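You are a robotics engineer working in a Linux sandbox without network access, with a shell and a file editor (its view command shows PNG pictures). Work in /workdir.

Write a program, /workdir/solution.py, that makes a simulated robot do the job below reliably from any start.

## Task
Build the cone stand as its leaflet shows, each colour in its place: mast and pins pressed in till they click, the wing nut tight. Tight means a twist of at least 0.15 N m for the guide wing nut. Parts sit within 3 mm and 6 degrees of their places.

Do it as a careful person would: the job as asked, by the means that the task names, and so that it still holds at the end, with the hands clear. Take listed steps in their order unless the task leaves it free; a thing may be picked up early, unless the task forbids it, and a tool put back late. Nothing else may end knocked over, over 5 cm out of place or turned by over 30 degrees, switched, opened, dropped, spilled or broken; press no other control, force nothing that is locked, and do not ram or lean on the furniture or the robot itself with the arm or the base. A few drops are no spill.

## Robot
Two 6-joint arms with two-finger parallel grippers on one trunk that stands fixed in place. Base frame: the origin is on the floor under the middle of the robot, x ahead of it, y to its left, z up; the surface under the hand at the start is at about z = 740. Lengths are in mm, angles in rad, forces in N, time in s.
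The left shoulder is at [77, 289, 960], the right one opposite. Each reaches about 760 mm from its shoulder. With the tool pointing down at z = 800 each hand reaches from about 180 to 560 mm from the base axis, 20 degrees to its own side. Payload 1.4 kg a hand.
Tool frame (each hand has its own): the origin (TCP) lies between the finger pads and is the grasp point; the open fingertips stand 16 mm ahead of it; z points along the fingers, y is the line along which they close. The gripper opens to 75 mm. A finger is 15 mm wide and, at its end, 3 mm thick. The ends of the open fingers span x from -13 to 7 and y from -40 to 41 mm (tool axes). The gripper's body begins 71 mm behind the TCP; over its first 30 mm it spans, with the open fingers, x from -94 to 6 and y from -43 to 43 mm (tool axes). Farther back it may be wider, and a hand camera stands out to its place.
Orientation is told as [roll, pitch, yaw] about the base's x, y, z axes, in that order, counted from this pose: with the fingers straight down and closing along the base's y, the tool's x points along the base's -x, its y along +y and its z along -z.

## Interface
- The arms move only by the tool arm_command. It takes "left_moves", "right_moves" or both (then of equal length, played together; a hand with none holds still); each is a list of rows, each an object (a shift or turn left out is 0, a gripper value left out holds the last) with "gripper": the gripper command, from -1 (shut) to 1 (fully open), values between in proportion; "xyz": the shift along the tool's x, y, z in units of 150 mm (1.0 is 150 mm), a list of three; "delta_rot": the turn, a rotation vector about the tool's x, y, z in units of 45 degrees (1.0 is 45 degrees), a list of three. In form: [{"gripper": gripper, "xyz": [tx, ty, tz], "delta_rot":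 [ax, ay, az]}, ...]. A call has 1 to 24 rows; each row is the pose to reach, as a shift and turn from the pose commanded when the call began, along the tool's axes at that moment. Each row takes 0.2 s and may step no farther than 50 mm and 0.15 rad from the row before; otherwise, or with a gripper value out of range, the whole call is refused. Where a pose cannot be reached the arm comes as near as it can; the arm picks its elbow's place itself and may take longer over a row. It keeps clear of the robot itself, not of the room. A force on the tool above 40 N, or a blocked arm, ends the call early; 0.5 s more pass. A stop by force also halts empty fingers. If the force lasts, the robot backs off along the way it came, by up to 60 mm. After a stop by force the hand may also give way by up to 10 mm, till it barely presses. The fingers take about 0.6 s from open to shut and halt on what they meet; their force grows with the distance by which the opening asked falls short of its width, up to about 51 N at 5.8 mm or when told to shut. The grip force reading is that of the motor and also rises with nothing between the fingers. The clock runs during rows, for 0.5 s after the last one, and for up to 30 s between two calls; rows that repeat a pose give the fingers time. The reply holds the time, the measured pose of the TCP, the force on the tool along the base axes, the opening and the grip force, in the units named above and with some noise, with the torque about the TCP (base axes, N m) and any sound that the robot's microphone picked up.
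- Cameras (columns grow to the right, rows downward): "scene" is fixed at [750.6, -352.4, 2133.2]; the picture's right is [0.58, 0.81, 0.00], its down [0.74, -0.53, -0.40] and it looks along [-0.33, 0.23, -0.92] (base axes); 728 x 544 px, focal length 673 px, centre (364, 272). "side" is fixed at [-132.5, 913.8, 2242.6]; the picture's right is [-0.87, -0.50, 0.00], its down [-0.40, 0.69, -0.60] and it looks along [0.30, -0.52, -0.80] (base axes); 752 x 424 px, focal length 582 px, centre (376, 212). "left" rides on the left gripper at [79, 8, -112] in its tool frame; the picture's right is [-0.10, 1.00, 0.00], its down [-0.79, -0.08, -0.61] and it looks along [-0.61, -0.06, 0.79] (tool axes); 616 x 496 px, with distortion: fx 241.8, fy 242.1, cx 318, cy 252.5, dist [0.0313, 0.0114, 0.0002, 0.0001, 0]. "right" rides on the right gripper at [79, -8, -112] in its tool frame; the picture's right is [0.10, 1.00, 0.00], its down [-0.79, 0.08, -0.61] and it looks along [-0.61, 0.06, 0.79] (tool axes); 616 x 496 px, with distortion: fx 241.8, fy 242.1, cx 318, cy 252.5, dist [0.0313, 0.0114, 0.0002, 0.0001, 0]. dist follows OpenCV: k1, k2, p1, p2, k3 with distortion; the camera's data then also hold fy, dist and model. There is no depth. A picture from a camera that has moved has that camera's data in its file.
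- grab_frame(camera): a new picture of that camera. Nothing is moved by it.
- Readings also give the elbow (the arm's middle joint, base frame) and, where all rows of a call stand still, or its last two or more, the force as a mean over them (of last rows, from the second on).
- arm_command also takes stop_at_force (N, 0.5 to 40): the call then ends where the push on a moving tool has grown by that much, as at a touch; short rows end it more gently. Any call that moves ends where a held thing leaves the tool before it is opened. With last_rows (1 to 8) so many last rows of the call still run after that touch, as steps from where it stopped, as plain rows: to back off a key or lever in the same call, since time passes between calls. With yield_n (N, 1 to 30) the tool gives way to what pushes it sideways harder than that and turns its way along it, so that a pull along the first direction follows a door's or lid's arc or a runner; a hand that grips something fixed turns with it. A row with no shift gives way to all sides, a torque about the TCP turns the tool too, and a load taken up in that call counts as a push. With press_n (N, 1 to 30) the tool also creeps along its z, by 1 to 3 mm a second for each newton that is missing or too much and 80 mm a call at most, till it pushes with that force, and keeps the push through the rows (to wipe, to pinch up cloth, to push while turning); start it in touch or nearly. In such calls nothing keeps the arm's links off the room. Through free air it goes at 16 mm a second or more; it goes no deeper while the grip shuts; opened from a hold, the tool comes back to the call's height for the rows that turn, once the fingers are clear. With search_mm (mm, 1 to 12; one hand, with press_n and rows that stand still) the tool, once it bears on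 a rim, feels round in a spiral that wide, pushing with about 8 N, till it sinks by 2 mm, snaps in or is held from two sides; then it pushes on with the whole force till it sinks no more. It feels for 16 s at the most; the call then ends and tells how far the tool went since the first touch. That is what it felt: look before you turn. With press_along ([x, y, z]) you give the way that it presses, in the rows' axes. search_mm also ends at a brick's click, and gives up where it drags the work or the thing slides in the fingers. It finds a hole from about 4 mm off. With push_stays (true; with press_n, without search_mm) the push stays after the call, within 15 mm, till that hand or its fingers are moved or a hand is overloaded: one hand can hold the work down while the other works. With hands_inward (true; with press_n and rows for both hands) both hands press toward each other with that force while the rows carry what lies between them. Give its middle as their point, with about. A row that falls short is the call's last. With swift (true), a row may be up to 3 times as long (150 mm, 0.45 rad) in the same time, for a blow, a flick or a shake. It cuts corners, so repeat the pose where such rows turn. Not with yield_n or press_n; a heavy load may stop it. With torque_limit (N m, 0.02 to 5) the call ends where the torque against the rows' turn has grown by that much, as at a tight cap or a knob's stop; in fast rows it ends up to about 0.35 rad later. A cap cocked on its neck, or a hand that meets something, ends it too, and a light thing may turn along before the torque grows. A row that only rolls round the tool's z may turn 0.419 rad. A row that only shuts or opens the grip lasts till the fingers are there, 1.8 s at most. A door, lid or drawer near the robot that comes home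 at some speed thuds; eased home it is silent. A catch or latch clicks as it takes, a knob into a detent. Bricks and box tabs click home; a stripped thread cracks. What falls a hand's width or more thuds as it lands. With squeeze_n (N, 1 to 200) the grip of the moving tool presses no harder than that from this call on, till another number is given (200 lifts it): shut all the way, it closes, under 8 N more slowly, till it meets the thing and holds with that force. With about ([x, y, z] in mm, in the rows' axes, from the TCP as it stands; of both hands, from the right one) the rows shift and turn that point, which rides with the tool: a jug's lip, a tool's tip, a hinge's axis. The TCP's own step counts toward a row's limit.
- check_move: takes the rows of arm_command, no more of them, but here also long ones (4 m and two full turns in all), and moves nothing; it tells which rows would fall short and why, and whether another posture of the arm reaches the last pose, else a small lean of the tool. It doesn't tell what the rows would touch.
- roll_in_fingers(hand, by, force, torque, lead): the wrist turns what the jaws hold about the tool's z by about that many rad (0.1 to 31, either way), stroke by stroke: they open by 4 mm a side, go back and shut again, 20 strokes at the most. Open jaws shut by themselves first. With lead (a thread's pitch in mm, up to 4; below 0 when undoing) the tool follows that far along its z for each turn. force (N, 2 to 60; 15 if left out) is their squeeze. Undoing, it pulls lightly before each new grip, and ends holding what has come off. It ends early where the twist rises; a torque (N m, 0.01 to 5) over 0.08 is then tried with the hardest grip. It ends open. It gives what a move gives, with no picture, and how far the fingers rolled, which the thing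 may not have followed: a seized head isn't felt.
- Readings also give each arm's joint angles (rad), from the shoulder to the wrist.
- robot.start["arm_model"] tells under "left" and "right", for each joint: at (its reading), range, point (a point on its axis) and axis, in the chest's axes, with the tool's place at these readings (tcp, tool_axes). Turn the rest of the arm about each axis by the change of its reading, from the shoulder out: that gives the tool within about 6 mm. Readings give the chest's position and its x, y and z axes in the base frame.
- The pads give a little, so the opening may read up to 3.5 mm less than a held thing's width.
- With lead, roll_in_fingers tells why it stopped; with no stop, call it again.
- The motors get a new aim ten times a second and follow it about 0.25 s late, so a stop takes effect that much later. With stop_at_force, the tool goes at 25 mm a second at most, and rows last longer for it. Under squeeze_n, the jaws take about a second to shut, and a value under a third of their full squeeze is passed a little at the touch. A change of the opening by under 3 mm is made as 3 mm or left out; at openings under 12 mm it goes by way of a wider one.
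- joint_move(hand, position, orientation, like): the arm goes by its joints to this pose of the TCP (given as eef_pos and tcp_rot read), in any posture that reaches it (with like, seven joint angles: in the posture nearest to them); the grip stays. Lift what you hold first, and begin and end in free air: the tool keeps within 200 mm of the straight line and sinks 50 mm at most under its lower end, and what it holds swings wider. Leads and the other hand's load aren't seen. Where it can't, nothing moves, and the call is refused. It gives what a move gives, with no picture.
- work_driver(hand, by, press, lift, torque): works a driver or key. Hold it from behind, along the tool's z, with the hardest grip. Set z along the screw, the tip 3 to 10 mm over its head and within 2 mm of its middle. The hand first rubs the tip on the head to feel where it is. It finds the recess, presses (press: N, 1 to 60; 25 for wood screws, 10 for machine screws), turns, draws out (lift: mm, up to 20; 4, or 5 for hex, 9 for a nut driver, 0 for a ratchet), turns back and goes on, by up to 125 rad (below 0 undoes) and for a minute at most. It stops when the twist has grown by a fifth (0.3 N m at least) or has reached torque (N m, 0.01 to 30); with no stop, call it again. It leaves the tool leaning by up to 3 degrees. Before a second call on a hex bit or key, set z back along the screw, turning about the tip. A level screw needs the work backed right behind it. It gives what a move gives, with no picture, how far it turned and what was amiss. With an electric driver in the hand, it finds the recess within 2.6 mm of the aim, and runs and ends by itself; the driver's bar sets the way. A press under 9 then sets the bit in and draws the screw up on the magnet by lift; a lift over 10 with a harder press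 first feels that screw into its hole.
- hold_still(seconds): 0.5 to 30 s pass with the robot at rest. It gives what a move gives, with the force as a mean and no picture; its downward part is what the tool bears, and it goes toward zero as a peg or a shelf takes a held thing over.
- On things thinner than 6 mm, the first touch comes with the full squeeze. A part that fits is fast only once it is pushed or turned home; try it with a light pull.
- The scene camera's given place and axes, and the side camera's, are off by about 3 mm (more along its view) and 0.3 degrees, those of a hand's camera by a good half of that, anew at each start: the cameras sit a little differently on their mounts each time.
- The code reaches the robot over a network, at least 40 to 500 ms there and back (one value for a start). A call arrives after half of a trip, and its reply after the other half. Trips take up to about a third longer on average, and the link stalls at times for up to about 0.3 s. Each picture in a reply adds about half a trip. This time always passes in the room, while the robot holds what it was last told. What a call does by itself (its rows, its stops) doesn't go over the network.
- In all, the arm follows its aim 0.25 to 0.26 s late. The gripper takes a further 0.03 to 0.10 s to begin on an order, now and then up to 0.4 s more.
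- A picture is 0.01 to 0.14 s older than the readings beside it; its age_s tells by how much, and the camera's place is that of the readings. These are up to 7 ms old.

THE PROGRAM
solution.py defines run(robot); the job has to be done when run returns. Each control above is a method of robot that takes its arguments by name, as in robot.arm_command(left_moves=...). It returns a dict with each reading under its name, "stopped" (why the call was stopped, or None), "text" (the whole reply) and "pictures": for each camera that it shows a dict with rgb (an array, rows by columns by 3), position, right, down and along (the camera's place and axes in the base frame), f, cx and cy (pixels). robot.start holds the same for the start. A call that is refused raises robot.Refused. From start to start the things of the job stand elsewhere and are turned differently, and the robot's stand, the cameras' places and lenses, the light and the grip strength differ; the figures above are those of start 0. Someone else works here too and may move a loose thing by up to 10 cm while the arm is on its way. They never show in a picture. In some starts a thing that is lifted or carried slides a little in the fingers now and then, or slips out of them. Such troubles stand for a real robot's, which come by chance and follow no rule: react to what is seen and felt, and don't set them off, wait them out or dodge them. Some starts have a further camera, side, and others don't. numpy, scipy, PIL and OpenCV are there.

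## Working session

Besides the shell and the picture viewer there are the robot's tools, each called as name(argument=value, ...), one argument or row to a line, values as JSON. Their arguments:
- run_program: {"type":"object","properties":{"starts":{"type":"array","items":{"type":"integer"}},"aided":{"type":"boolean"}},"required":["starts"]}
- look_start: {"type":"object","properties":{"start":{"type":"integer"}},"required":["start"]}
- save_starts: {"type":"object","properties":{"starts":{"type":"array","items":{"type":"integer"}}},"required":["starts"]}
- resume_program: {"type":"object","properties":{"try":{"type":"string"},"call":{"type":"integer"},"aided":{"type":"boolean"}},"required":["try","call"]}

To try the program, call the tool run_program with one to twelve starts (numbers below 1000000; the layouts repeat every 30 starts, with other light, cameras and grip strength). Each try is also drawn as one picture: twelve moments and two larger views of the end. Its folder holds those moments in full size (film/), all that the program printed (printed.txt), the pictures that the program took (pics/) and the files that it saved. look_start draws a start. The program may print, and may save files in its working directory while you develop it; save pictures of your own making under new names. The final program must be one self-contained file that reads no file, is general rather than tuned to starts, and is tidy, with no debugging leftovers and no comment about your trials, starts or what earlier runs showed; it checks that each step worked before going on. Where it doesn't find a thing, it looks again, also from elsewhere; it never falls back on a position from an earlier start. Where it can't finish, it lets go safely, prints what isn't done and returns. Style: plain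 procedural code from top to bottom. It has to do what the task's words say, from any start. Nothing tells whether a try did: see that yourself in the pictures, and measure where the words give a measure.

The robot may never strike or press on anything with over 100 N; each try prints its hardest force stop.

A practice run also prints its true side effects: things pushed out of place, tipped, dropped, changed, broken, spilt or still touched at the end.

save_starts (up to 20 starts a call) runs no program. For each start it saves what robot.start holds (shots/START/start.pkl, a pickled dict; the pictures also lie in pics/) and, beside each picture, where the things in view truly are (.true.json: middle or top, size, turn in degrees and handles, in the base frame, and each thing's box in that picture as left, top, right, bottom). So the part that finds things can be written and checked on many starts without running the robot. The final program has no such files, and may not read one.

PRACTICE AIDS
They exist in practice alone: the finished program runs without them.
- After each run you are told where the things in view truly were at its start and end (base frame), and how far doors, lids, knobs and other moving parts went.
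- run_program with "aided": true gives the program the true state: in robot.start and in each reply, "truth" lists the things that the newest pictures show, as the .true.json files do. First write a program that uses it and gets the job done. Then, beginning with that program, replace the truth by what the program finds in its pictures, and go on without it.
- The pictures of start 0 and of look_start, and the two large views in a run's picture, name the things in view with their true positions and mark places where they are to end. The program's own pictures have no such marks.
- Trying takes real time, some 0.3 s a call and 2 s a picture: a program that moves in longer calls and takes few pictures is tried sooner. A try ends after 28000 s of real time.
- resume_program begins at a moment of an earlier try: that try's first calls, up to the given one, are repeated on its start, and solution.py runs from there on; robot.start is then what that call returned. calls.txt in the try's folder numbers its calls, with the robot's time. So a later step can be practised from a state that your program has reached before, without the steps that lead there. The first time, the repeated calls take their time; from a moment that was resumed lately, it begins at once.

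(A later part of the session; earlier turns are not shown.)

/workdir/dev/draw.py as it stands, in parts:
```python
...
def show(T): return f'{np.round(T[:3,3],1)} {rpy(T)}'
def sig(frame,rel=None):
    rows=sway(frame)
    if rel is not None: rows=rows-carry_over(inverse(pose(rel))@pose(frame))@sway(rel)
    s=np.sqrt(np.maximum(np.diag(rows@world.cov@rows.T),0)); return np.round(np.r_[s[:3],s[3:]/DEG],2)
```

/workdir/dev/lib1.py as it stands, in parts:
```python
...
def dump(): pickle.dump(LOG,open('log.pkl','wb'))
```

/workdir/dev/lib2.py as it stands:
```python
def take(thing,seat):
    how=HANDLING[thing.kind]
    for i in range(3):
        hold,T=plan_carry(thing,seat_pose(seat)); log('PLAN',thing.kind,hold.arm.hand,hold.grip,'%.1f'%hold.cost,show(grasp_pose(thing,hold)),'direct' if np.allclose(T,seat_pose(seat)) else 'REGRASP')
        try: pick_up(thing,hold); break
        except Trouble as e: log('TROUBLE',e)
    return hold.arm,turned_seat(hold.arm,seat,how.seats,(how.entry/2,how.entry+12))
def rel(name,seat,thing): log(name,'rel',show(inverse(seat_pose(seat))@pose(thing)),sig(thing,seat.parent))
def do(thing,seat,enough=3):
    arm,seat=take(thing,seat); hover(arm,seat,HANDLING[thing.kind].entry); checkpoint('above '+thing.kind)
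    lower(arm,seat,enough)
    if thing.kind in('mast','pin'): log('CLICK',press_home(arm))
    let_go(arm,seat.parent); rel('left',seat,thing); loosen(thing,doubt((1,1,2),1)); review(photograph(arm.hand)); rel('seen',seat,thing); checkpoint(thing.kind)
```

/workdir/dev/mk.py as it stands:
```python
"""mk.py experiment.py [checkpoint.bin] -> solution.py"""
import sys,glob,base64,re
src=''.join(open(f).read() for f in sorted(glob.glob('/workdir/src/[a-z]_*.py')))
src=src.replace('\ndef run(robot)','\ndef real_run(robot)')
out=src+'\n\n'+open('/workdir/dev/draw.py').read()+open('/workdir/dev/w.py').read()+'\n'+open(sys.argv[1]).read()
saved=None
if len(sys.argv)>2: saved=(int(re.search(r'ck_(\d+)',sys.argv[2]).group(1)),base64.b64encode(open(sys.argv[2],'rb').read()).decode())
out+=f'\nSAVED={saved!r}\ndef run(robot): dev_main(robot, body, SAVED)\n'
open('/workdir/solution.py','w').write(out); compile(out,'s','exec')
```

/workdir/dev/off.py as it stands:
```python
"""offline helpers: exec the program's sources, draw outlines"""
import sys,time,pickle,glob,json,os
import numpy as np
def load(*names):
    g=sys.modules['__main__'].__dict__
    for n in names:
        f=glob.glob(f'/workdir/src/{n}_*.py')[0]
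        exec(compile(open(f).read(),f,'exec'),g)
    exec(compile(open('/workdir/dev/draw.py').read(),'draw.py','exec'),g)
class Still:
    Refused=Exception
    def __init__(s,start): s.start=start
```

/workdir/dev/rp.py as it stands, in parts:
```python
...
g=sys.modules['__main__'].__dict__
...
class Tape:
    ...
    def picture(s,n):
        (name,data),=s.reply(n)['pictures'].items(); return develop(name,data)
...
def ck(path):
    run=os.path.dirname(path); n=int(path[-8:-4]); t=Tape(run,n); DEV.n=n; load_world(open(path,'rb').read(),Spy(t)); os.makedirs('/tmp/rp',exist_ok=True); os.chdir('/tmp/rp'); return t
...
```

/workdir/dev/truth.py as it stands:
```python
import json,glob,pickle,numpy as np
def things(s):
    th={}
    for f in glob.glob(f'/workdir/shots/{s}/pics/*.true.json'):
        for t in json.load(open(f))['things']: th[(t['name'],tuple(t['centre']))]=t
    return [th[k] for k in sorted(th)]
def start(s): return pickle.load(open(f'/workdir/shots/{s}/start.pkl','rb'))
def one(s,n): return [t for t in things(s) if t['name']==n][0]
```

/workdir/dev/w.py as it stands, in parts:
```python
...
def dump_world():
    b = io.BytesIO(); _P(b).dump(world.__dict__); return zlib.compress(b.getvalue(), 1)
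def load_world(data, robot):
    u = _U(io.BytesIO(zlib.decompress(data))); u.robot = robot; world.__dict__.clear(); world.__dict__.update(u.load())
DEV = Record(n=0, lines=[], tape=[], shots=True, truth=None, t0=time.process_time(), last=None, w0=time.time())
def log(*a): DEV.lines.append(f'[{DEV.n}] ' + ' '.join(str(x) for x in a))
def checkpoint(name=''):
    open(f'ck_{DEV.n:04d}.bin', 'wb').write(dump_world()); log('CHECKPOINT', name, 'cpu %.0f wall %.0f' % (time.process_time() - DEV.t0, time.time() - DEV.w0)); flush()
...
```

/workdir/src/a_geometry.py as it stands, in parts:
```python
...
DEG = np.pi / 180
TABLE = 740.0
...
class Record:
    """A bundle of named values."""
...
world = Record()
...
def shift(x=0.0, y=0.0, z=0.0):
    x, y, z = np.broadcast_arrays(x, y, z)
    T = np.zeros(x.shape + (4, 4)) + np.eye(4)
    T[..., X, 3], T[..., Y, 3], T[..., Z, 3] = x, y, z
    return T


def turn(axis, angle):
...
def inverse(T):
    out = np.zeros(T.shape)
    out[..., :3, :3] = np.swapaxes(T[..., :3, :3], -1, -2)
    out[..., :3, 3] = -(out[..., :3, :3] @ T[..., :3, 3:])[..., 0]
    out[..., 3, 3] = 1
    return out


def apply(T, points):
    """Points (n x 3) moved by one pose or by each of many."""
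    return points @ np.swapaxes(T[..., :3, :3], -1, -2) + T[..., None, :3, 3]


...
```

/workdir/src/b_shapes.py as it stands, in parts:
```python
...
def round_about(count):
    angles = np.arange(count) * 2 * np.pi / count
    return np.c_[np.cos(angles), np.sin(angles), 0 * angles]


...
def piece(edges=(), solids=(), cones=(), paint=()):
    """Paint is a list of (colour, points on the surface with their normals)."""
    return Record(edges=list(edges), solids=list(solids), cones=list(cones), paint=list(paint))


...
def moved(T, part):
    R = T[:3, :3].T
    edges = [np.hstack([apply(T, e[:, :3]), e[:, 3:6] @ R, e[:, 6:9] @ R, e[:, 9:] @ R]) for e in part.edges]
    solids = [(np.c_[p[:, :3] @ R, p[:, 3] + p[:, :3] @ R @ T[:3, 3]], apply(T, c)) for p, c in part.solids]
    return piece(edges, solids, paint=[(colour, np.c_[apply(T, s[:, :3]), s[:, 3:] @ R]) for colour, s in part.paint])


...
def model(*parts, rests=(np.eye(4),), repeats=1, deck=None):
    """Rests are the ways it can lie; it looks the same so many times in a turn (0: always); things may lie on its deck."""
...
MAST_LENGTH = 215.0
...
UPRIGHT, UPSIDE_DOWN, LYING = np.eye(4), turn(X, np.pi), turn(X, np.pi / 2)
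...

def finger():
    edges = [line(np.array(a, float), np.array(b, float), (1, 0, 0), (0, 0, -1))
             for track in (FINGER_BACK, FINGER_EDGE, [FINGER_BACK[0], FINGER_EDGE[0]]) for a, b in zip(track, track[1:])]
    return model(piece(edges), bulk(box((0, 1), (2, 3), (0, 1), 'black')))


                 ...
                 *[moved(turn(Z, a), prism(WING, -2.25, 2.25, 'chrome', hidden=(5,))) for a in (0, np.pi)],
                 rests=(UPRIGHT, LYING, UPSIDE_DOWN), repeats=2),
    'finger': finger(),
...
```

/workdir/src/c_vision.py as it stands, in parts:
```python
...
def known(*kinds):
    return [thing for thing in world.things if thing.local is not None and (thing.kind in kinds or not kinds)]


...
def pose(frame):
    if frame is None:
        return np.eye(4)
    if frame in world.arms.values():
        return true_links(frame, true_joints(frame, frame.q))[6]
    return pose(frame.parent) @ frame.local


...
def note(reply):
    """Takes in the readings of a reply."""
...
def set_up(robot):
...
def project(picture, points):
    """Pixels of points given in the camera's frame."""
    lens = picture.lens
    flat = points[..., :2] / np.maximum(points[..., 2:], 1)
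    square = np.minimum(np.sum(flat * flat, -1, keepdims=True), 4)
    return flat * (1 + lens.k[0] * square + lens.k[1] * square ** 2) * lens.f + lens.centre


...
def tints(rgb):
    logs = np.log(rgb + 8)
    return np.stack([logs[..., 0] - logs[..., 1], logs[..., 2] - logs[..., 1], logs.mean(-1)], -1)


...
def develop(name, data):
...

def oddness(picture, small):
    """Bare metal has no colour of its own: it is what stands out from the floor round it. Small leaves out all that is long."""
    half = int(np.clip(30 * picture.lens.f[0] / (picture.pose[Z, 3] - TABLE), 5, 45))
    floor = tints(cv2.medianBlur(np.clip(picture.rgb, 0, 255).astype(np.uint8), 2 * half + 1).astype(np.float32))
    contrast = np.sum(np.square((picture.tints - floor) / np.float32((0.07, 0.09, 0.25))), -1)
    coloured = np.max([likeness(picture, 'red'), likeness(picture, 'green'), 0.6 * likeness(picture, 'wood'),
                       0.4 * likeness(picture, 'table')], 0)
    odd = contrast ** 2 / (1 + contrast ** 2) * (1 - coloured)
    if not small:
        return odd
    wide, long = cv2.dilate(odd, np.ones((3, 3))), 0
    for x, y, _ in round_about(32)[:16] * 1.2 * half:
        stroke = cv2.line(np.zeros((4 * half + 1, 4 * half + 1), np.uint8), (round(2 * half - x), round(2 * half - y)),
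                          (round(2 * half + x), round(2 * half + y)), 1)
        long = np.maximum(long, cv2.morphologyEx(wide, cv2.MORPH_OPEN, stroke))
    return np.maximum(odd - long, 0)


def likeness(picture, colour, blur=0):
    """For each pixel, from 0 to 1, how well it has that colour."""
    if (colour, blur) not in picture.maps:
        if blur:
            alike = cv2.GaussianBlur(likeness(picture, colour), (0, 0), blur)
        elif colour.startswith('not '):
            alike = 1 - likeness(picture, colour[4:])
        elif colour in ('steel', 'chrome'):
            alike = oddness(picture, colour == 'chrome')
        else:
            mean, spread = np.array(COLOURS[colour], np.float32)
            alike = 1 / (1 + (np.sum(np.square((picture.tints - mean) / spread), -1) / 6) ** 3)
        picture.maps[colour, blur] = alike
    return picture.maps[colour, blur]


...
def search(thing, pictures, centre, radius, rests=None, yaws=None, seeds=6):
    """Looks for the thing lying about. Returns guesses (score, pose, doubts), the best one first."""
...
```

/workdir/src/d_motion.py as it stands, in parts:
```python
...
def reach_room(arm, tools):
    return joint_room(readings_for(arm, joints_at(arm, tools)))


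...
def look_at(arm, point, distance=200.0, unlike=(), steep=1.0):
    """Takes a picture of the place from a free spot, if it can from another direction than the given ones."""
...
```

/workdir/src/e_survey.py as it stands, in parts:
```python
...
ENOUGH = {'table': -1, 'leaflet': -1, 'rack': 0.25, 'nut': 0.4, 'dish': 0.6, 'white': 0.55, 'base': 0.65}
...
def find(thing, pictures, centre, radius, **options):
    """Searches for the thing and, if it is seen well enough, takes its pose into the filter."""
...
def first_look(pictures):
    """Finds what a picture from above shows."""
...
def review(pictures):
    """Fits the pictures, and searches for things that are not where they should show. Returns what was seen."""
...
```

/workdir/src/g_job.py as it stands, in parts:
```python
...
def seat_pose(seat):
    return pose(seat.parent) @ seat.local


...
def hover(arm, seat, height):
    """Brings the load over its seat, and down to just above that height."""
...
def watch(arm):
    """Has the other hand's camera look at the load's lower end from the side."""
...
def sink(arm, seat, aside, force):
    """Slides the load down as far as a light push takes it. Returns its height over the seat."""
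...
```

View /tmp/m.jpg

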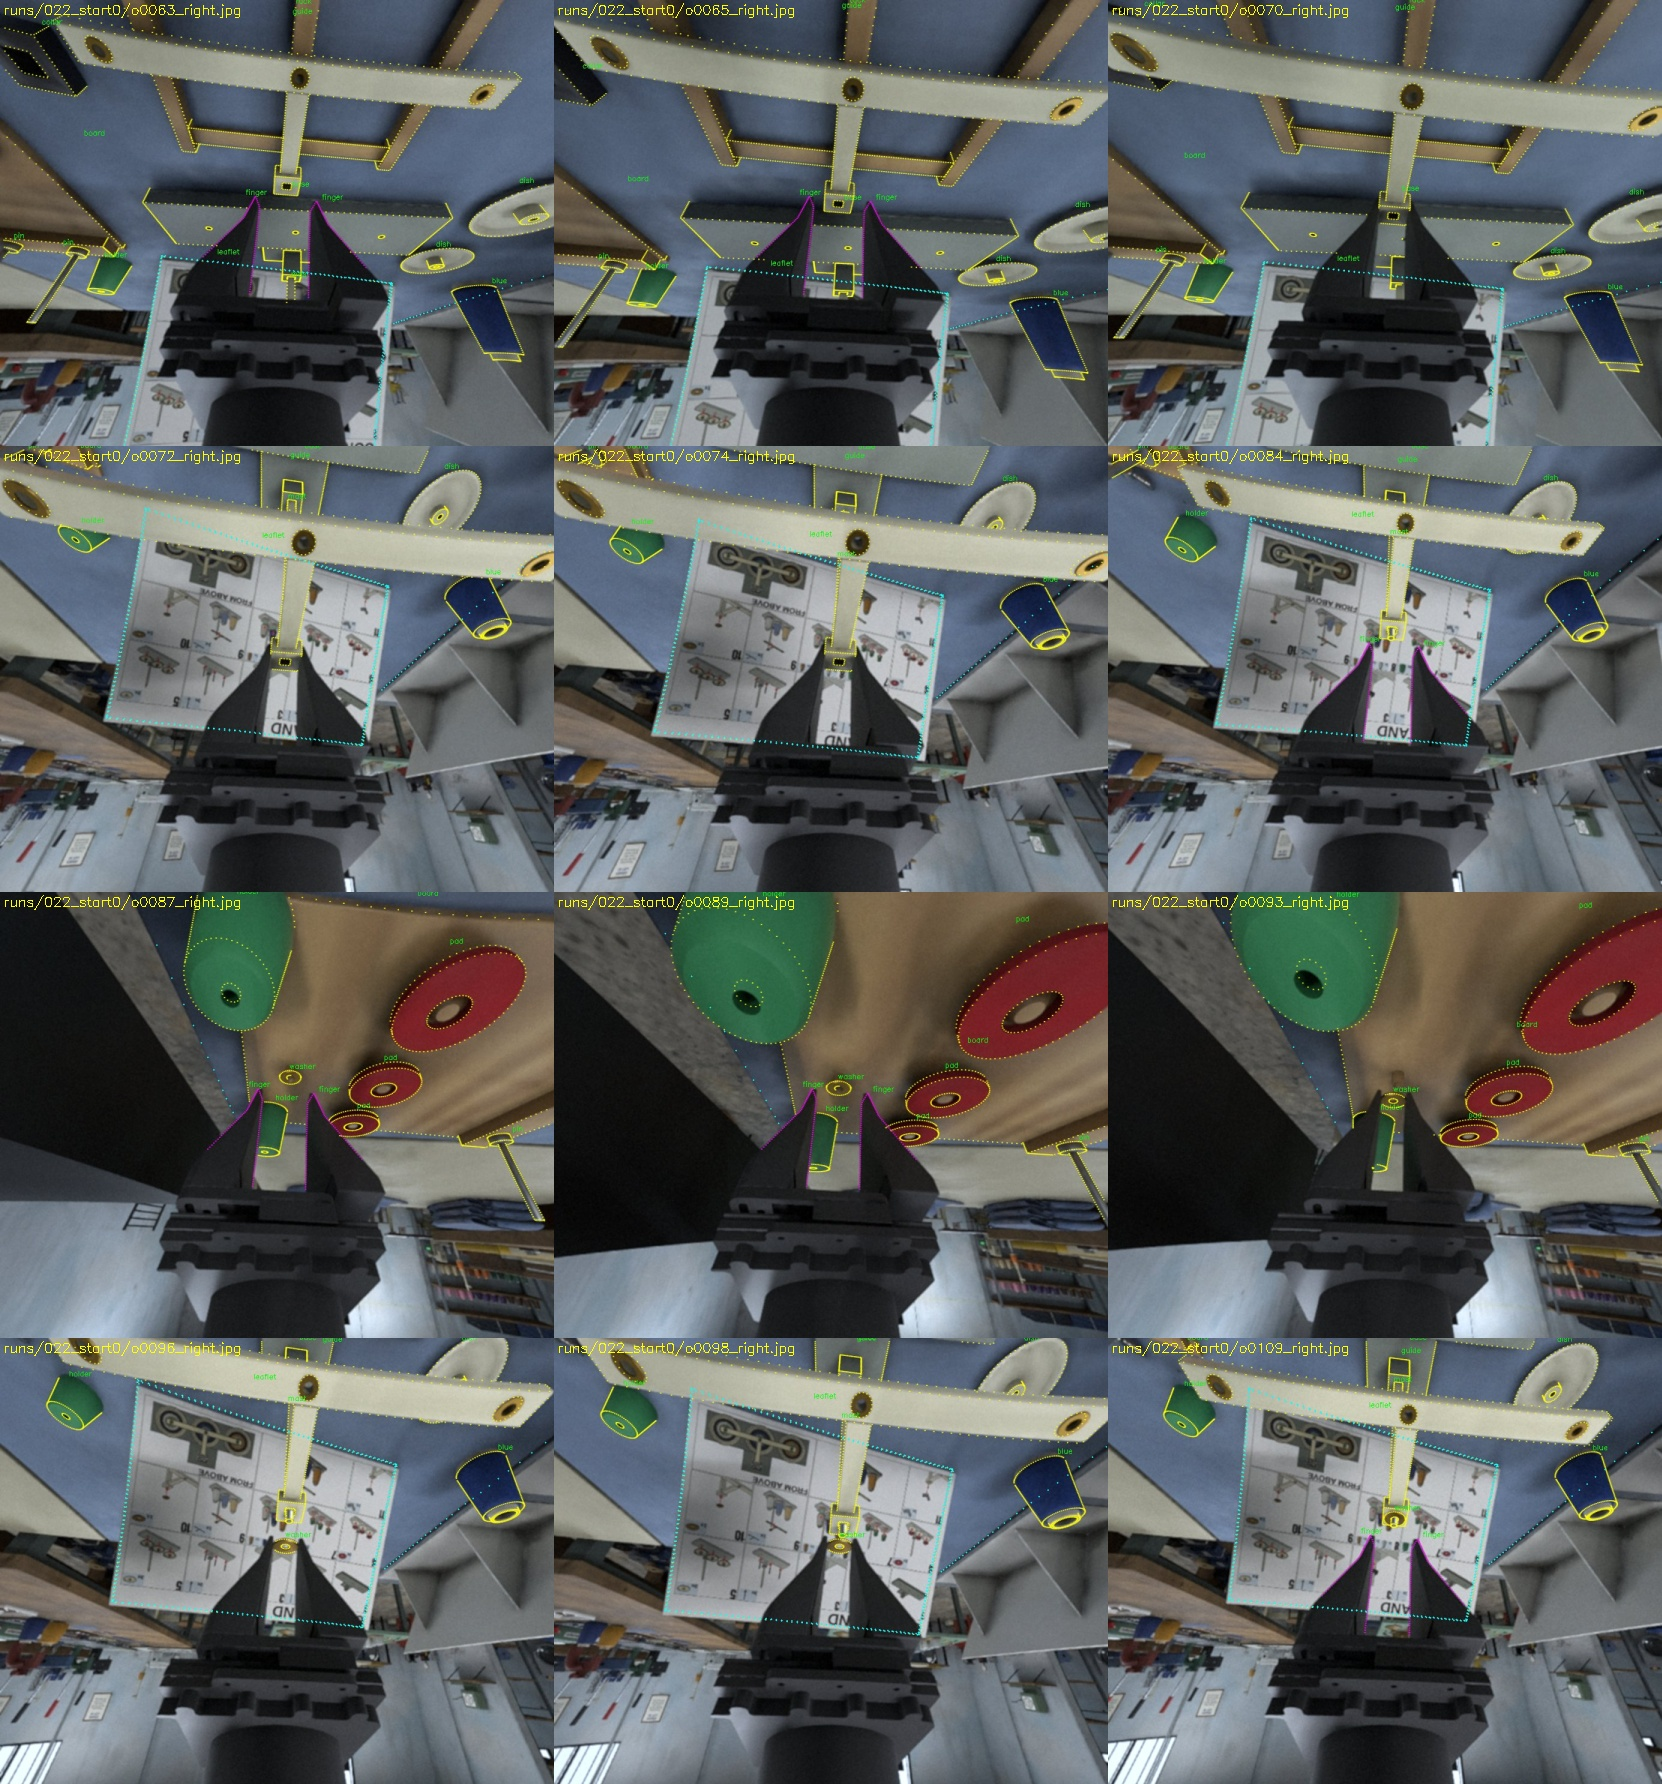

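```bash
cd /workdir
cat dev/lib2.py > dev/x8.py; cat >> dev/x8.py <<'E'
def body(robot):
    mast,=known('mast'); nut=[t for t in world.things if t.kind=='nut'][0]; arm=world.arms['right']; dirs=[]
    for k in range(2):
        p=look_at(arm,np.array([530,-410,745.]),170,dirs); dirs.append(p.direction); review([p])
        if nut.local is None:
            log([ (round(g[0],2),show(g[1])) for g in search(nut,[p],np.array([530,-410,0.]),50)]); find(nut,[p],(530,-410),50)
        log('nut',show(pose(nut)),sig(nut,world.base))
    checkpoint('nut found')
    seat=Record(parent=mast,local=shift(z=MAST_LENGTH+14))
    arm,seat=take(nut,seat); hover(arm,seat,8); checkpoint('above nut')
    sink(arm,seat,(0,0),3); watch(arm); rel('watch',seat,nut)
    yaws=np.arange(-180,181,10); tools=seat_pose(seat)@turn(Z,yaws*DEG)@shift(z=5)@inverse(nut.local); log('range',yaws[reach_room(arm,tools)>0.02])
E
python3 dev/mk.py dev/x8.py runs/022_start0/ck_0109.bin && echo OK
```

```text
OK
```

resume_program(
  try="022_start0",
  call=109,
)

```text
start 0: the program ran to its end; ended at 242 s after 3 calls; force stops 0; side effects: none; picture: runs/023_start0/film.png
truly, at the start (base frame, mm): stand base middle [431.0, -78.0, 762.0], turned -87.0 degrees; cone dish middle [235.0, 117.0, 748.0], turned 106.0 degrees; felt pad middle [313.0, -329.0, 760.0], turned 175.0 degrees; cone holder middle [568.0, -363.0, 765.0], turned -36.0 degrees; topstitch cone middle [370.0, 242.0, 798.0], turned -61.0 degrees; cone dish middle [352.0, 139.0, 748.0], turned -178.0 degrees; felt pad middle [307.0, -401.0, 760.0], turned 175.0 degrees; cone holder middle [205.0, -298.0, 773.0], turned -157.0 degrees; topstitch cone middle [570.0, 265.0, 798.0], turned -121.0 degrees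; cone dish middle [471.0, 130.0, 748.0], turned 180.0 degrees; felt pad middle [300.0, -472.0, 760.0], turned 175.0 degrees; cone holder middle [201.0, -472.0, 773.0], turned 108.0 degrees; topstitch cone middle [231.0, 228.0, 798.0], turned 128.0 degrees; mast collar middle [264.0, -235.0, 747.0], turned -93.0 degrees; thread guide middle [289.0, -95.0, 758.0], turned -90.0 degrees; brass washer middle [227.0, -393.0, 758.0], turned 175.0 degrees
truly, at the end (base frame, mm): stand base middle [431.0, -78.0, 762.0], turned -87.0 degrees; cone dish middle [235.0, 117.0, 748.0], turned 106.0 degrees; felt pad middle [313.0, -329.0, 760.0], turned 175.0 degrees; cone holder middle [568.0, -363.0, 765.0], turned -36.0 degrees; topstitch cone middle [370.0, 242.0, 798.0], turned -61.0 degrees; cone dish middle [352.0, 139.0, 748.0], turned -178.0 degrees; felt pad middle [307.0, -401.0, 760.0], turned 175.0 degrees; cone holder middle [205.0, -298.0, 773.0], turned -157.0 degrees; topstitch cone middle [570.0, 265.0, 798.0], turned -121.0 degrees; cone dish middle [471.0, 130.0, 748.0], turned 180.0 degrees; felt pad middle [300.0, -472.0, 760.0], turned 175.0 degrees; cone holder middle [201.0, -472.0, 773.0], turned 108.0 degrees; topstitch cone middle [231.0, 228.0, 798.0], turned 128.0 degrees; mast collar middle [264.0, -235.0, 747.0], turned -93.0 degrees; thread guide middle [440.0, -77.0, 970.0], turned -87.0 degrees; brass washer middle [475.0, -76.0, 981.0], turned -87.0 degrees
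Traceback (most recent call last):
  File "solution.py", line 1841, in dev_main
    body(spy)
    ~~~~^^^^^
  File "solution.py", line 1869, in body
    log('nut',show(pose(nut)),sig(nut,world.base))
                   ~~~~^^^^^
  File "solution.py", line 470, in pose
    return pose(frame.parent) @ frame.local
           ~~~~~~~~~~~~~~~~~~~^~~~~~~~~~~~~
ValueError: matmul: Input operand 1 does not have enough dimensions (has 0, gufunc core with signature (n?,k),(k,m?)->(n?,m?) requires 1)
```

```bash
cd /workdir; cut -c1-600 runs/023_start0/log.txt | head
```

```text
[110]     r 11  t 239.1 [547.1, -230.9, 985.8] F [-4.9, -1.3, -1.3] M [0.02, -0.03, -0.09] w 26.3 0.0
[111]     r 11  t 242.0 [572.9, -426.1, 815.0] F [0.2, 0.8, 1.5] M [0.0, 0.05, 0.0] w 26.3 0.0
[112]   fit right pin:0.37/36
[112] [(np.float64(0.1), '[ 579.4 -383.7  740.4] [-2.2  2.8 11.4]'), (np.float64(0.09), '[ 571.4 -381.8  740.6] [  -1.5    5.  -174.7]'), (np.float64(0.07), '[ 575.1 -382.7  758.5] [175.1  -0.    7. ]'), (np.float64(0.06), '[ 574.3 -369.3  747.1] [89.7  2.3 10.1]'), (np.float64(0.06), '[ 574.3 -389.2  747.1] [ 88.9   1.2 171.7]'), (np.float64(0.03), '[ 582.2 -383.   747.2] [  90.4    0.5 -141.9]')]
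[112] Traceback (most recent call last):
  File "solution.py", line 1841, in dev_main
    body(spy)
    ~~~~^^^^^
  File "solution.py", line 1869, in body
    log('nut',show(pose(nut)),sig(nut,world.base))
```

View /workdir/runs/023_start0/o0112_right.jpg

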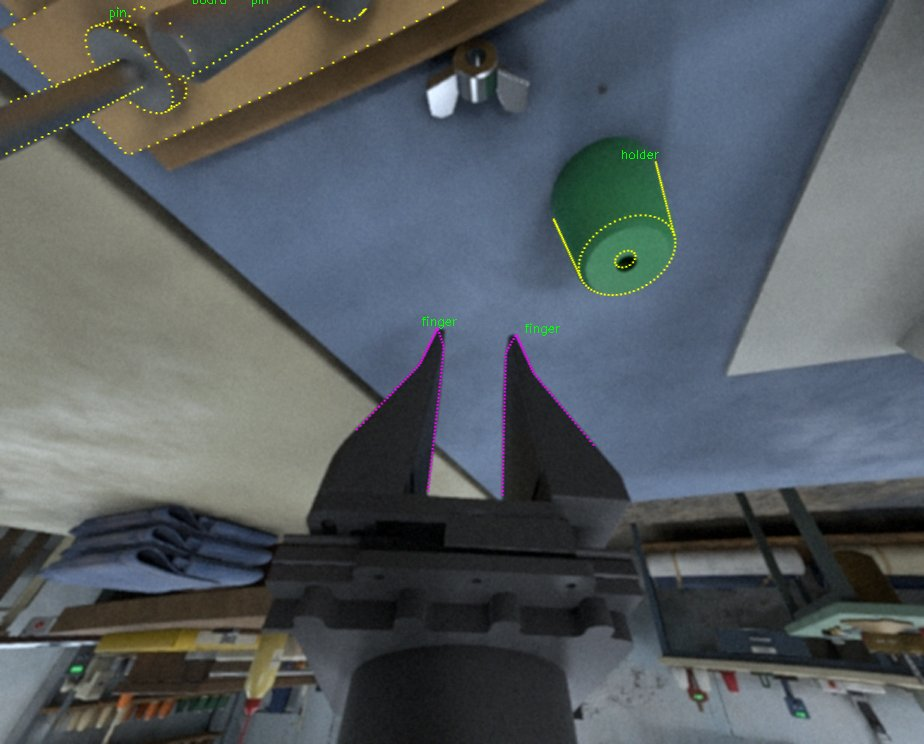

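```bash
cd /workdir; cat > dev/t.py <<'E'
import rp
t=ck('runs/023_start0/ck_0112.bin'); p=t.picture(112)
def hit(p,px,z=747):
    d=p.pose[:3,:3]@np.r_[(np.array(px)-p.lens.centre)/p.lens.f/1.01,1]; return p.pose[:3,3]+d*(z-p.pose[2,3])/d[2]
c=hit(p,(318,55)); print(c)
nut=[t for t in world.things if t.kind=='nut'][0]
t0=time.time(); print([ (round(g[0],2),show(g[1])) for g in search(nut,[p],c,50)],time.time()-t0)
cv2.imwrite('/tmp/m.jpg',np.hstack([np.clip(p.rgb[...,::-1],0,255),np.repeat(likeness(p,'chrome')[...,None]*255,3,2),np.repeat(likeness(p,'steel')[...,None]*255,3,2)]))
E
OMP_NUM_THREADS=1 python3 dev/t.py
```

```text
[ 506.84 -397.43  747.  ]
[(np.float64(0.08), '[ 500.9 -395.6  747. ] [85.4 -5.8 70.9]'), (np.float64(0.05), '[ 558.3 -381.7  758.4] [-177.2    0.2   -8.1]'), (np.float64(0.05), '[ 556.9 -381.4  759.3] [-180.     4.   179.5]'), (np.float64(0.04), '[ 557.9 -349.8  740.1] [ 0.5 -1.  19.4]'), (np.float64(0.02), '[ 561.2 -352.1  758.6] [-173.1    2.4   26.6]'), (np.float64(0.01), '[ 558.2 -354.4  740.1] [  -0.5    0.2 -179.2]')] 0.7379107475280762[ WARN:0@1.157] global loadsave.cpp:1063 imwrite_ Unsupported depth image for selected encoder is fallbacked to CV_8U.
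```

View /tmp/m.jpg

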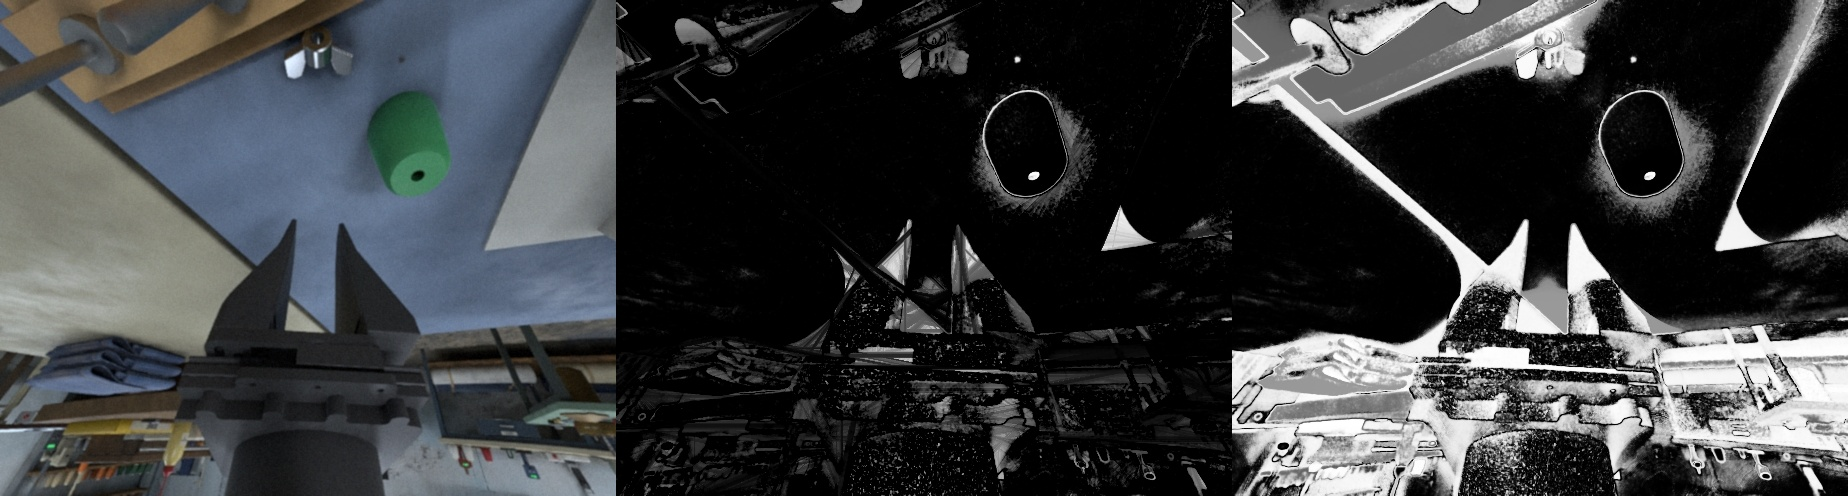

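```bash
cd /workdir; ls dev shots/0; cat dev/s4.py dev/mock.py dev/s8.py dev/all30.sh
```

```text
dev:
all30.sh
ba.py
c1.py
c10.pkl
c10.py
c11.py
c12.py
c13.py
c14.py
c15.py
c2.py
c3.pkl
c3.py
c4.py
c5.py
c6.py
c7.py
c8.py
c9.py
cam.py
cam0.pkl
cam15.pkl
cam3.pkl
draw.py
e1.py
e2.py
e3.py
k0.py
k1.py
kin.py
lib0.py
lib1.py
lib2.py
m1.png
m2.png
m3.png
mk.py
mock.py
models0.py
mont.py
o0.txt
o15.txt
o3.txt
off.py
p1.py
plot.py
rp.py
s1.py
s2.py
s3.py
s4.py
s5.py
s6.py
s7.py
s8.py
sub.py
t.py
t1.py
tab.py
tab2.py
truth.py
v13.pkl
v21.pkl
vis.py
w.py
x0.py
x1.py
x2.py
x3.py
x4.py
x5.py
x6.py
x7.py
x8.py

shots/0:
pics
start.pkl
from off import *
load('a','b','c','d','e')
import truth
NAMES={'base':'stand base','dish':'cone dish','pad':'felt pad','holder':'cone holder','gold':'topstitch cone','blue':'topstitch cone','white':'topstitch cone','collar':'mast collar','guide':'thread guide','washer':'brass washer'}
def scene_of(s):
    fs=glob.glob(f'../runs/01[12]_start{s}/log.pkl')
    if fs:
        st,log=pickle.load(open(fs[0],'rb')); set_up(Still(st)); note(log[0][2]); return develop('scene',log[0][1])
    st=truth.start(s); set_up(Still(st)); return develop('scene',st['pictures']['scene'])
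def errs(s):
    th=truth.things(s); out={}
    for t in known(*NAMES):
        m=apply(pose(t),t.model.middle[None])[0]
        d=[m-np.array(x['centre']) for x in th if x['name']==NAMES[t.kind]]
        if d: out[t]=min(d,key=np.linalg.norm)
    return out
if __name__=='__main__':
  tint={}
  for s in map(int,sys.argv[1:]):
    pic=scene_of(s); t0=time.time()
    try: first_look([pic])
    except Trouble as e: print(s,e); continue
    E=errs(s); m=np.median(list(E.values()),0)
    bad=[t for t in E if np.linalg.norm((E[t]-m)[:2])>7]
    print(s,'%.0fs'%(time.time()-t0),' '.join('%s%s%.2f'%(t.kind[:3],'!' if t in bad else '?' if t.local is None else ':',t.score) for t in world.things if hasattr(t,'score')))
    cv2.imwrite(f'/tmp/o{s}.png',drawn(pic,2))
    for t in known('nut'):
        c=project(pic,apply(inverse(pic.pose)@pose(t),t.model.middle[None]))[0]
        im=cv2.getRectSubPix(np.clip(pic.rgb[...,::-1],0,255).astype(np.uint8),(40,40),(float(c[0]),float(c[1]))); im=cv2.resize(im,None,fx=4,fy=4,interpolation=cv2.INTER_CUBIC)
        cv2.putText(im,'%d %.2f'%(s,t.score),(2,14),0,.5,(0,255,255),1); cv2.imwrite('/tmp/nut%02d.png'%s,im)
    for t in known():
        if t in bad or t.kind in('trunk','neighbours'): continue
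        for c,sp in t.model.paint.items():
            v=inverse(pic.pose)@pose(t); P=apply(v,sp[:,:3]); px=project(pic,P); W=apply(pose(t),sp[:,:3]+sp[:,3:]*.6)
            ok=(np.sum(-unit(P)*(sp[:,3:]@v[:3,:3].T),1)>.35)&in_sight(pic,P,px)&~np.any([hidden_by(o,pic.pose[:3,3],W,0) for o in known()],0)
            tint.setdefault(t.kind+'/'+c,[]).append(read_at(pic.tints,px[ok]))
  for k,v in tint.items() if os.environ.get('TINT') else ():
    v=np.vstack(v)
    if len(v): q=np.percentile(v,[8,50,92],axis=0); print(k,len(v),np.round(q[1],2),np.round(q[0],2),np.round(q[2],2))
"""world from the truth lists, for planning tests"""
import truth
def mock_world(s):
    st=truth.start(s); set_up(Still(st)); th=truth.things(s); rng=np.random.default_rng(s)
    def P(t,yaw=None,z=None): return shift(t['centre'][0],t['centre'][1],t['foot_top_z'][0] if z is None else z)@turn(Z,(t['yaw'] if yaw is None else yaw)*DEG)
    b=truth.one(s,'stand base'); B=P(b,b['yaw']+90)@shift(-30); world.base=add_thing('base',B)
    tab=add_thing('table',shift(B[0,3]-252,B[1,3]+max(420,max(t['centre'][1] for t in th)-B[1,3]+45),740)); add_thing('neighbours',np.eye(4),parent=tab)
    add_thing('leaflet',shift(B[0,3]+145,B[1,3],742))
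    w=truth.one(s,'brass washer'); board=add_thing('board',P(w,w['yaw']+180,740)@shift(110)); stock_board(board)
    g=truth.one(s,'thread guide'); G=P(g,g['yaw']+90,752)@shift(36)
    R=P(g,(g['yaw']+180)%180-90,740)@shift(36-73)
    add_thing('rack',R); add_thing('guide',G); add_thing('mast',R@shift(-46,116,17)@turn(X,np.pi/2))
    cols=list(CONE_COLOURS); rng.shuffle(cols)
    for t in th:
        k={'cone dish':'dish','cone holder':'holder','mast collar':'collar'}.get(t['name']) or (cols.pop() if t['name']=='topstitch cone' else None)
        if k: add_thing(k,P(t))
    nut=add_thing('nut')
    while nut.local is None:
        T=laid_down(nut,shift(*(B[:3,3]+(rng.uniform(-220,200),rng.uniform(-430,-170),0)))@turn(Z,rng.uniform(0,7))@LYING)
        if ball_gaps(None,apply(T,nut.model.skin)[None],0.,known('table','board'),False)[0]>20: nut.local=T
    for a in world.arms.values(): a.q=PARKED.copy()
from off import *
load('a','b','c','d','e','f'); exec(open('mock.py').read())
def desc(p,t,T):
    G=HANDLING[t.kind].poses[p.grip]
    f=lambda T:'%d/%d'%(np.degrees(np.arccos(-T[2,2]))*np.sign(-T[2,0]+1e-9),np.degrees(np.arctan2(-T[0,1],T[1,1])))
    return p.arm.hand[0]+'%.1f'%p.cost+('('+f(pose(t)@p.pick@G)+'>'+f(T@p.place@G)+')' if os.environ.get('V') else '')
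for s in map(int,sys.argv[1:]):
    mock_world(s); B=pose(world.base); out=[]; t0=time.time()
    M=B@shift(75,0,10)
    steps=[('mast',M),('collar',M@shift(z=STUD_TOP-14))]+[(k,B@shift(0,y,z)) for k,z in(('pin',20),('dish',28),('pad',35),('holder',44)) for y in PIN_PLACES]+[(k,B@shift(0,y,38)) for k,y in zip(CONE_COLOURS,PIN_PLACES)]+[('guide',M@shift(z=215)),('washer',M@shift(z=227)),('nut',M@shift(z=234)@turn(Z,0))]
    for k,seat in steps:
        t=min([t for t in known(k) if not t.built],key=lambda t:np.linalg.norm(pose(t)[:3,3]-seat[:3,3])); txt=''
        try:
            for leg in range(4):
                p,T=plan_carry(t,seat); txt+=desc(p,t,T); t.local=T
                if T is seat: break
        except Trouble as e: txt+='FAIL'
        t.local=seat if k!='collar' else B@shift(75,0,45); t.built=True; out.append(k[:3]+':'+txt)
    print(s,'%.0fs'%(time.time()-t0),' '.join(o for o in out if os.environ.get('V') or len(o)>8 or 'F' in o or float(o[-3:])>2.2),flush=True)
(OMP_NUM_THREADS=1 python3 $1 $(seq 0 14) > /tmp/a.txt 2>&1 &  OMP_NUM_THREADS=1 python3 $1 $(seq 15 29) > /tmp/b.txt 2>&1; wait); cat /tmp/a.txt /tmp/b.txt > /tmp/ab.txt
```

```bash
cd /workdir; mkdir -p /tmp/w; cat > dev/s9.py <<'E'
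import rp,glob
DEV.shots=False
class Still:
    Refused=Refused
    def __init__(s,st): s.start=st
def scene_of(s):
    fs=glob.glob(f'/workdir/runs/01[12]_start{s}/log.pkl')
    if fs:
        st,lg=pickle.load(open(fs[0],'rb')); set_up(Still(st)); note(lg[0][2]); return lg[0][1]
    st=pickle.load(open(f'/workdir/shots/{s}/start.pkl','rb')); set_up(Still(st)); return st['pictures']['scene']
def cached(s):
    w,data=pickle.load(open(f'/tmp/w/{s}.pkl','rb')); load_world(w,Still(None)); return develop('scene',data)
if __name__=='__main__':
    ENOUGH['nut']=9
    for s in map(int,sys.argv[1:]):
        data=scene_of(s); first_look([develop('scene',data)]); pickle.dump((dump_world(),data),open(f'/tmp/w/{s}.pkl','wb'))
        print(s,[t.kind for t in world.things if t.local is None],flush=True)
E
sh dev/all30.sh dev/s9.py; cat /tmp/ab.txt | tr '\n' ' '
```

```text
Traceback (most recent call last):   File "/workdir/dev/s9.py", line 15, in <module>     for s in map(int,sys.argv[1:]):                      ^^^ NameError: name 'sys' is not defined. Did you forget to import 'sys'? Traceback (most recent call last):   File "/workdir/dev/s9.py", line 15, in <module>     for s in map(int,sys.argv[1:]):                      ^^^ NameError: name 'sys' is not defined. Did you forget to import 'sys'? 
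```

```bash
cd /workdir; sed -i 's/^import rp,glob/import rp,glob,sys/' dev/s9.py; time sh dev/all30.sh dev/s9.py; cat /tmp/ab.txt | tr '\n' ' '
```

```text
0 ['rack', 'guide', 'white', 'nut'] 1 ['holder', 'holder', 'gold', 'white', 'nut'] 2 ['dish', 'nut'] 3 ['dish', 'dish', 'nut'] 4 ['gold', 'white', 'nut'] 5 ['dish', 'nut'] 6 ['dish', 'dish', 'white', 'nut'] 7 ['holder', 'dish', 'dish', 'nut'] 8 ['nut'] 9 ['dish', 'dish', 'nut'] 10 ['guide', 'nut'] 11 ['dish', 'white', 'nut'] 12 ['nut'] 13 ['dish', 'dish', 'gold', 'blue', 'white', 'nut'] 14 ['rack', 'dish', 'nut'] 15 ['dish', 'dish', 'white', 'nut'] 16 ['dish', 'dish', 'gold', 'white', 'nut'] 17 ['white', 'nut'] 18 ['dish', 'dish', 'nut'] 19 ['nut'] 20 ['dish', 'nut'] 21 ['gold', 'white', 'nut'] 22 ['white', 'nut'] 23 ['dish', 'dish', 'nut'] 24 ['nut'] Traceback (most recent call last):   File "/workdir/dev/s9.py", line 16, in <module>     data=scene_of(s); first_look([develop('scene',data)]); pickle.dump((dump_world(),data),open(f'/tmp/w/{s}.pkl','wb'))                       ~~~~~~~~~~^^^^^^^^^^^^^^^^^^^^^^^^^   File "/workdir/src/e_survey.py", line 66, in first_look     raise Trouble('the base is not to be seen') Trouble: the base is not to be seen 
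real	3m7.431s
user	4m57.005s
sys	0m1.710s
```

```bash
cd /workdir; OMP_NUM_THREADS=1 python3 dev/s9.py 26 27 28 29 2>&1 | tail -4 | tr '\n' ' '; cat > /tmp/e.py <<'E'
import sys; sys.path.insert(0,'/workdir/dev'); from sub import sub
def cut(p,a,b,new):
    s=open(p).read(); i=s.index(a); j=s.index(b,i) if b else len(s); open(p,'w').write(s[:i]+new+s[j:])
cut('/workdir/src/c_vision.py','def oddness','def likeness','''def oddness(picture):
    """Bare metal has no colour of its own: it is what stands out from the floor round it."""
    half = int(np.clip(30 * picture.lens.f[0] / (picture.pose[Z, 3] - TABLE), 5, 45))
    floor = tints(cv2.medianBlur(np.clip(picture.rgb, 0, 255).astype(np.uint8), 2 * half + 1).astype(np.float32))
    change = (picture.tints - floor) / np.float32((0.07, 0.09, 0.25))
    contrast = np.sum(np.square(change), -1)
    shaded = np.maximum(likeness(picture, 'wood'), 0.8 * likeness(picture, 'table')) * np.clip(2 - change[..., 2], 0.4, 1)
    coloured = np.max([likeness(picture, 'red'), likeness(picture, 'green'), 0.8 * shaded], 0)
    return contrast ** 2 / (1 + contrast ** 2) * (1 - coloured)


''')
sub('c',"""        elif colour in ('steel', 'chrome'):
            alike = oddness(picture, colour == 'chrome')""","""        elif colour == 'steel':
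            alike = oddness(picture)""")
s=open('/workdir/src/b_shapes.py').read().replace("'chrome'","'steel'"); open('/workdir/src/b_shapes.py','w').write(s)
sub('b',"                 rests=(UPRIGHT, LYING, UPSIDE_DOWN), repeats=2),","                 halo(23, 15, 0), moved(shift(z=10) @ LYING, halo(24, 17, 0)), rests=(LYING, UPRIGHT, UPSIDE_DOWN), repeats=2),",
"def finger():",'''def halo(half_x, half_y, z):
    """Spots round a metal part that are not of it, so that the edge of something larger is not taken for it."""
    ring = round_about(16) * (half_x, half_y, 0) + (0, 0, z)
    return piece(paint=[('not steel', np.vstack([np.c_[ring, 0 * ring + (0, 0, facing)] for facing in (1, -1)]))])


def finger():''')
E
python3 /tmp/e.py; cat > dev/s10.py <<'E'
import sys; exec(open('/workdir/dev/s9.py').read().split("if __name__")[0])
for s in map(int,sys.argv[1:]):
    if not os.path.exists(f'/tmp/w/{s}.pkl'): continue
    p=cached(s); nut=[t for t in world.things if t.kind=='nut'][0]; t0=time.time()
    G=search(nut,[p],pose(world.base)[:3,3]+(60,-300,0),(330,220),seeds=4); row=[]
    for sc,T,_ in G[:3]:
        c=project(p,apply(inverse(p.pose)@T,nut.model.middle[None]))[0]
        im=cv2.resize(cv2.getRectSubPix(np.clip(p.rgb[...,::-1],0,255).astype(np.uint8),(36,36),(float(c[0]),float(c[1]))),None,fx=3,fy=3,interpolation=cv2.INTER_CUBIC)
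        cv2.putText(im,'%d %.2f'%(s,sc),(2,12),0,.4,(0,255,255),1); row.append(im)
    while len(row)<3: row.append(row[0]*0)
    cv2.imwrite('/tmp/nut%02d.png'%s,np.hstack(row)); print(s,'%.0fs'%(time.time()-t0),(inverse(pose(world.base))@G[0][1])[:3,3].round(),(inverse(pose(known('board')[0]))@G[0][1])[:3,3].round(),G[0][1][2,2].round(1))
E
rm -f /tmp/nut*.png; sh dev/all30.sh dev/s10.py; cat /tmp/ab.txt; python3 - <<'E'
import cv2,glob,numpy as np
ims=[cv2.copyMakeBorder(cv2.imread(f),0,4,0,8,0) for f in sorted(glob.glob('/tmp/nut*.png'))]
while len(ims)%5: ims.append(ims[0]*0)
cv2.imwrite('/tmp/m.jpg',np.vstack([np.hstack(ims[i:i+5]) for i in range(0,len(ims),5)]))
E
```

```text
26 ['white', 'nut'] 27 ['dish', 'dish', 'gold', 'white', 'nut'] 28 ['dish', 'gold', 'blue', 'white', 'nut'] 29 ['nut'] 0 2s [  87. -319.    8.] [164.  25.   8.] -0.2
1 1s [ 348. -460.   19.] [ 412. -167.   19.] -1.0
2 2s [-212. -452.    7.] [-139. -162.    7.] 0.2
3 1s [ 411. -438.   18.] [ 444. -163.   18.] -0.9
4 2s [  -3. -188.   16.] [59. 91. 16.] -0.1
5 2s [-234. -104.    8.] [-162.  148.    8.] -0.1
6 2s [-192. -420.    8.] [-149. -149.    8.] -0.1
7 1s [-198. -222.   16.] [-131.   50.   16.] -0.1
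8 2s [ 183. -477.   18.] [ 237. -167.   18.] -1.0
9 1s [ 157. -472.    7.] [ 226. -163.    7.] 0.1
10 2s [  39. -435.   19.] [  89. -169.   19.] -1.0
11 1s [ 292. -437.    3.] [ 346. -169.    3.] 0.9
12 2s [  -1. -229.   15.] [37. 62. 15.] 0.0
13 2s [  21. -456.   17.] [  94. -162.   17.] -0.8
14 2s [-125. -112.    9.] [-53. 163.   9.] -0.2
15 1s [ 153. -409.    7.] [ 237. -123.    7.] 0.0
16 2s [ 223. -221.    7.] [270.  65.   7.] 0.3
17 2s [-191. -366.   15.] [-129.  -97.   15.] 0.1
18 2s [ -62. -337.   15.] [ 28. -48.  15.] 0.3
19 2s [ -27. -406.    7.] [  35. -133.    7.] 0.0
20 2s [ 279. -451.    7.] [ 341. -161.    7.] 0.2
21 2s [-174. -441.    7.] [-106. -140.    7.] 0.1
22 2s [ 288. -454.   19.] [ 330. -168.   19.] -1.0
23 2s [ -15. -215.   15.] [55. 56. 15.] -0.0
24 2s [ -40. -412.    7.] [  18. -130.    7.] 0.2
26 1s [-218. -136.    7.] [-158.  131.    7.] 0.1
27 1s [ 223. -313.    7.] [293. -20.   7.] 0.0
28 1s [ 348. -443.   19.] [ 393. -166.   19.] -1.0
29 2s [-186. -145.    7.] [-132.  130.    7.] 0.0
```

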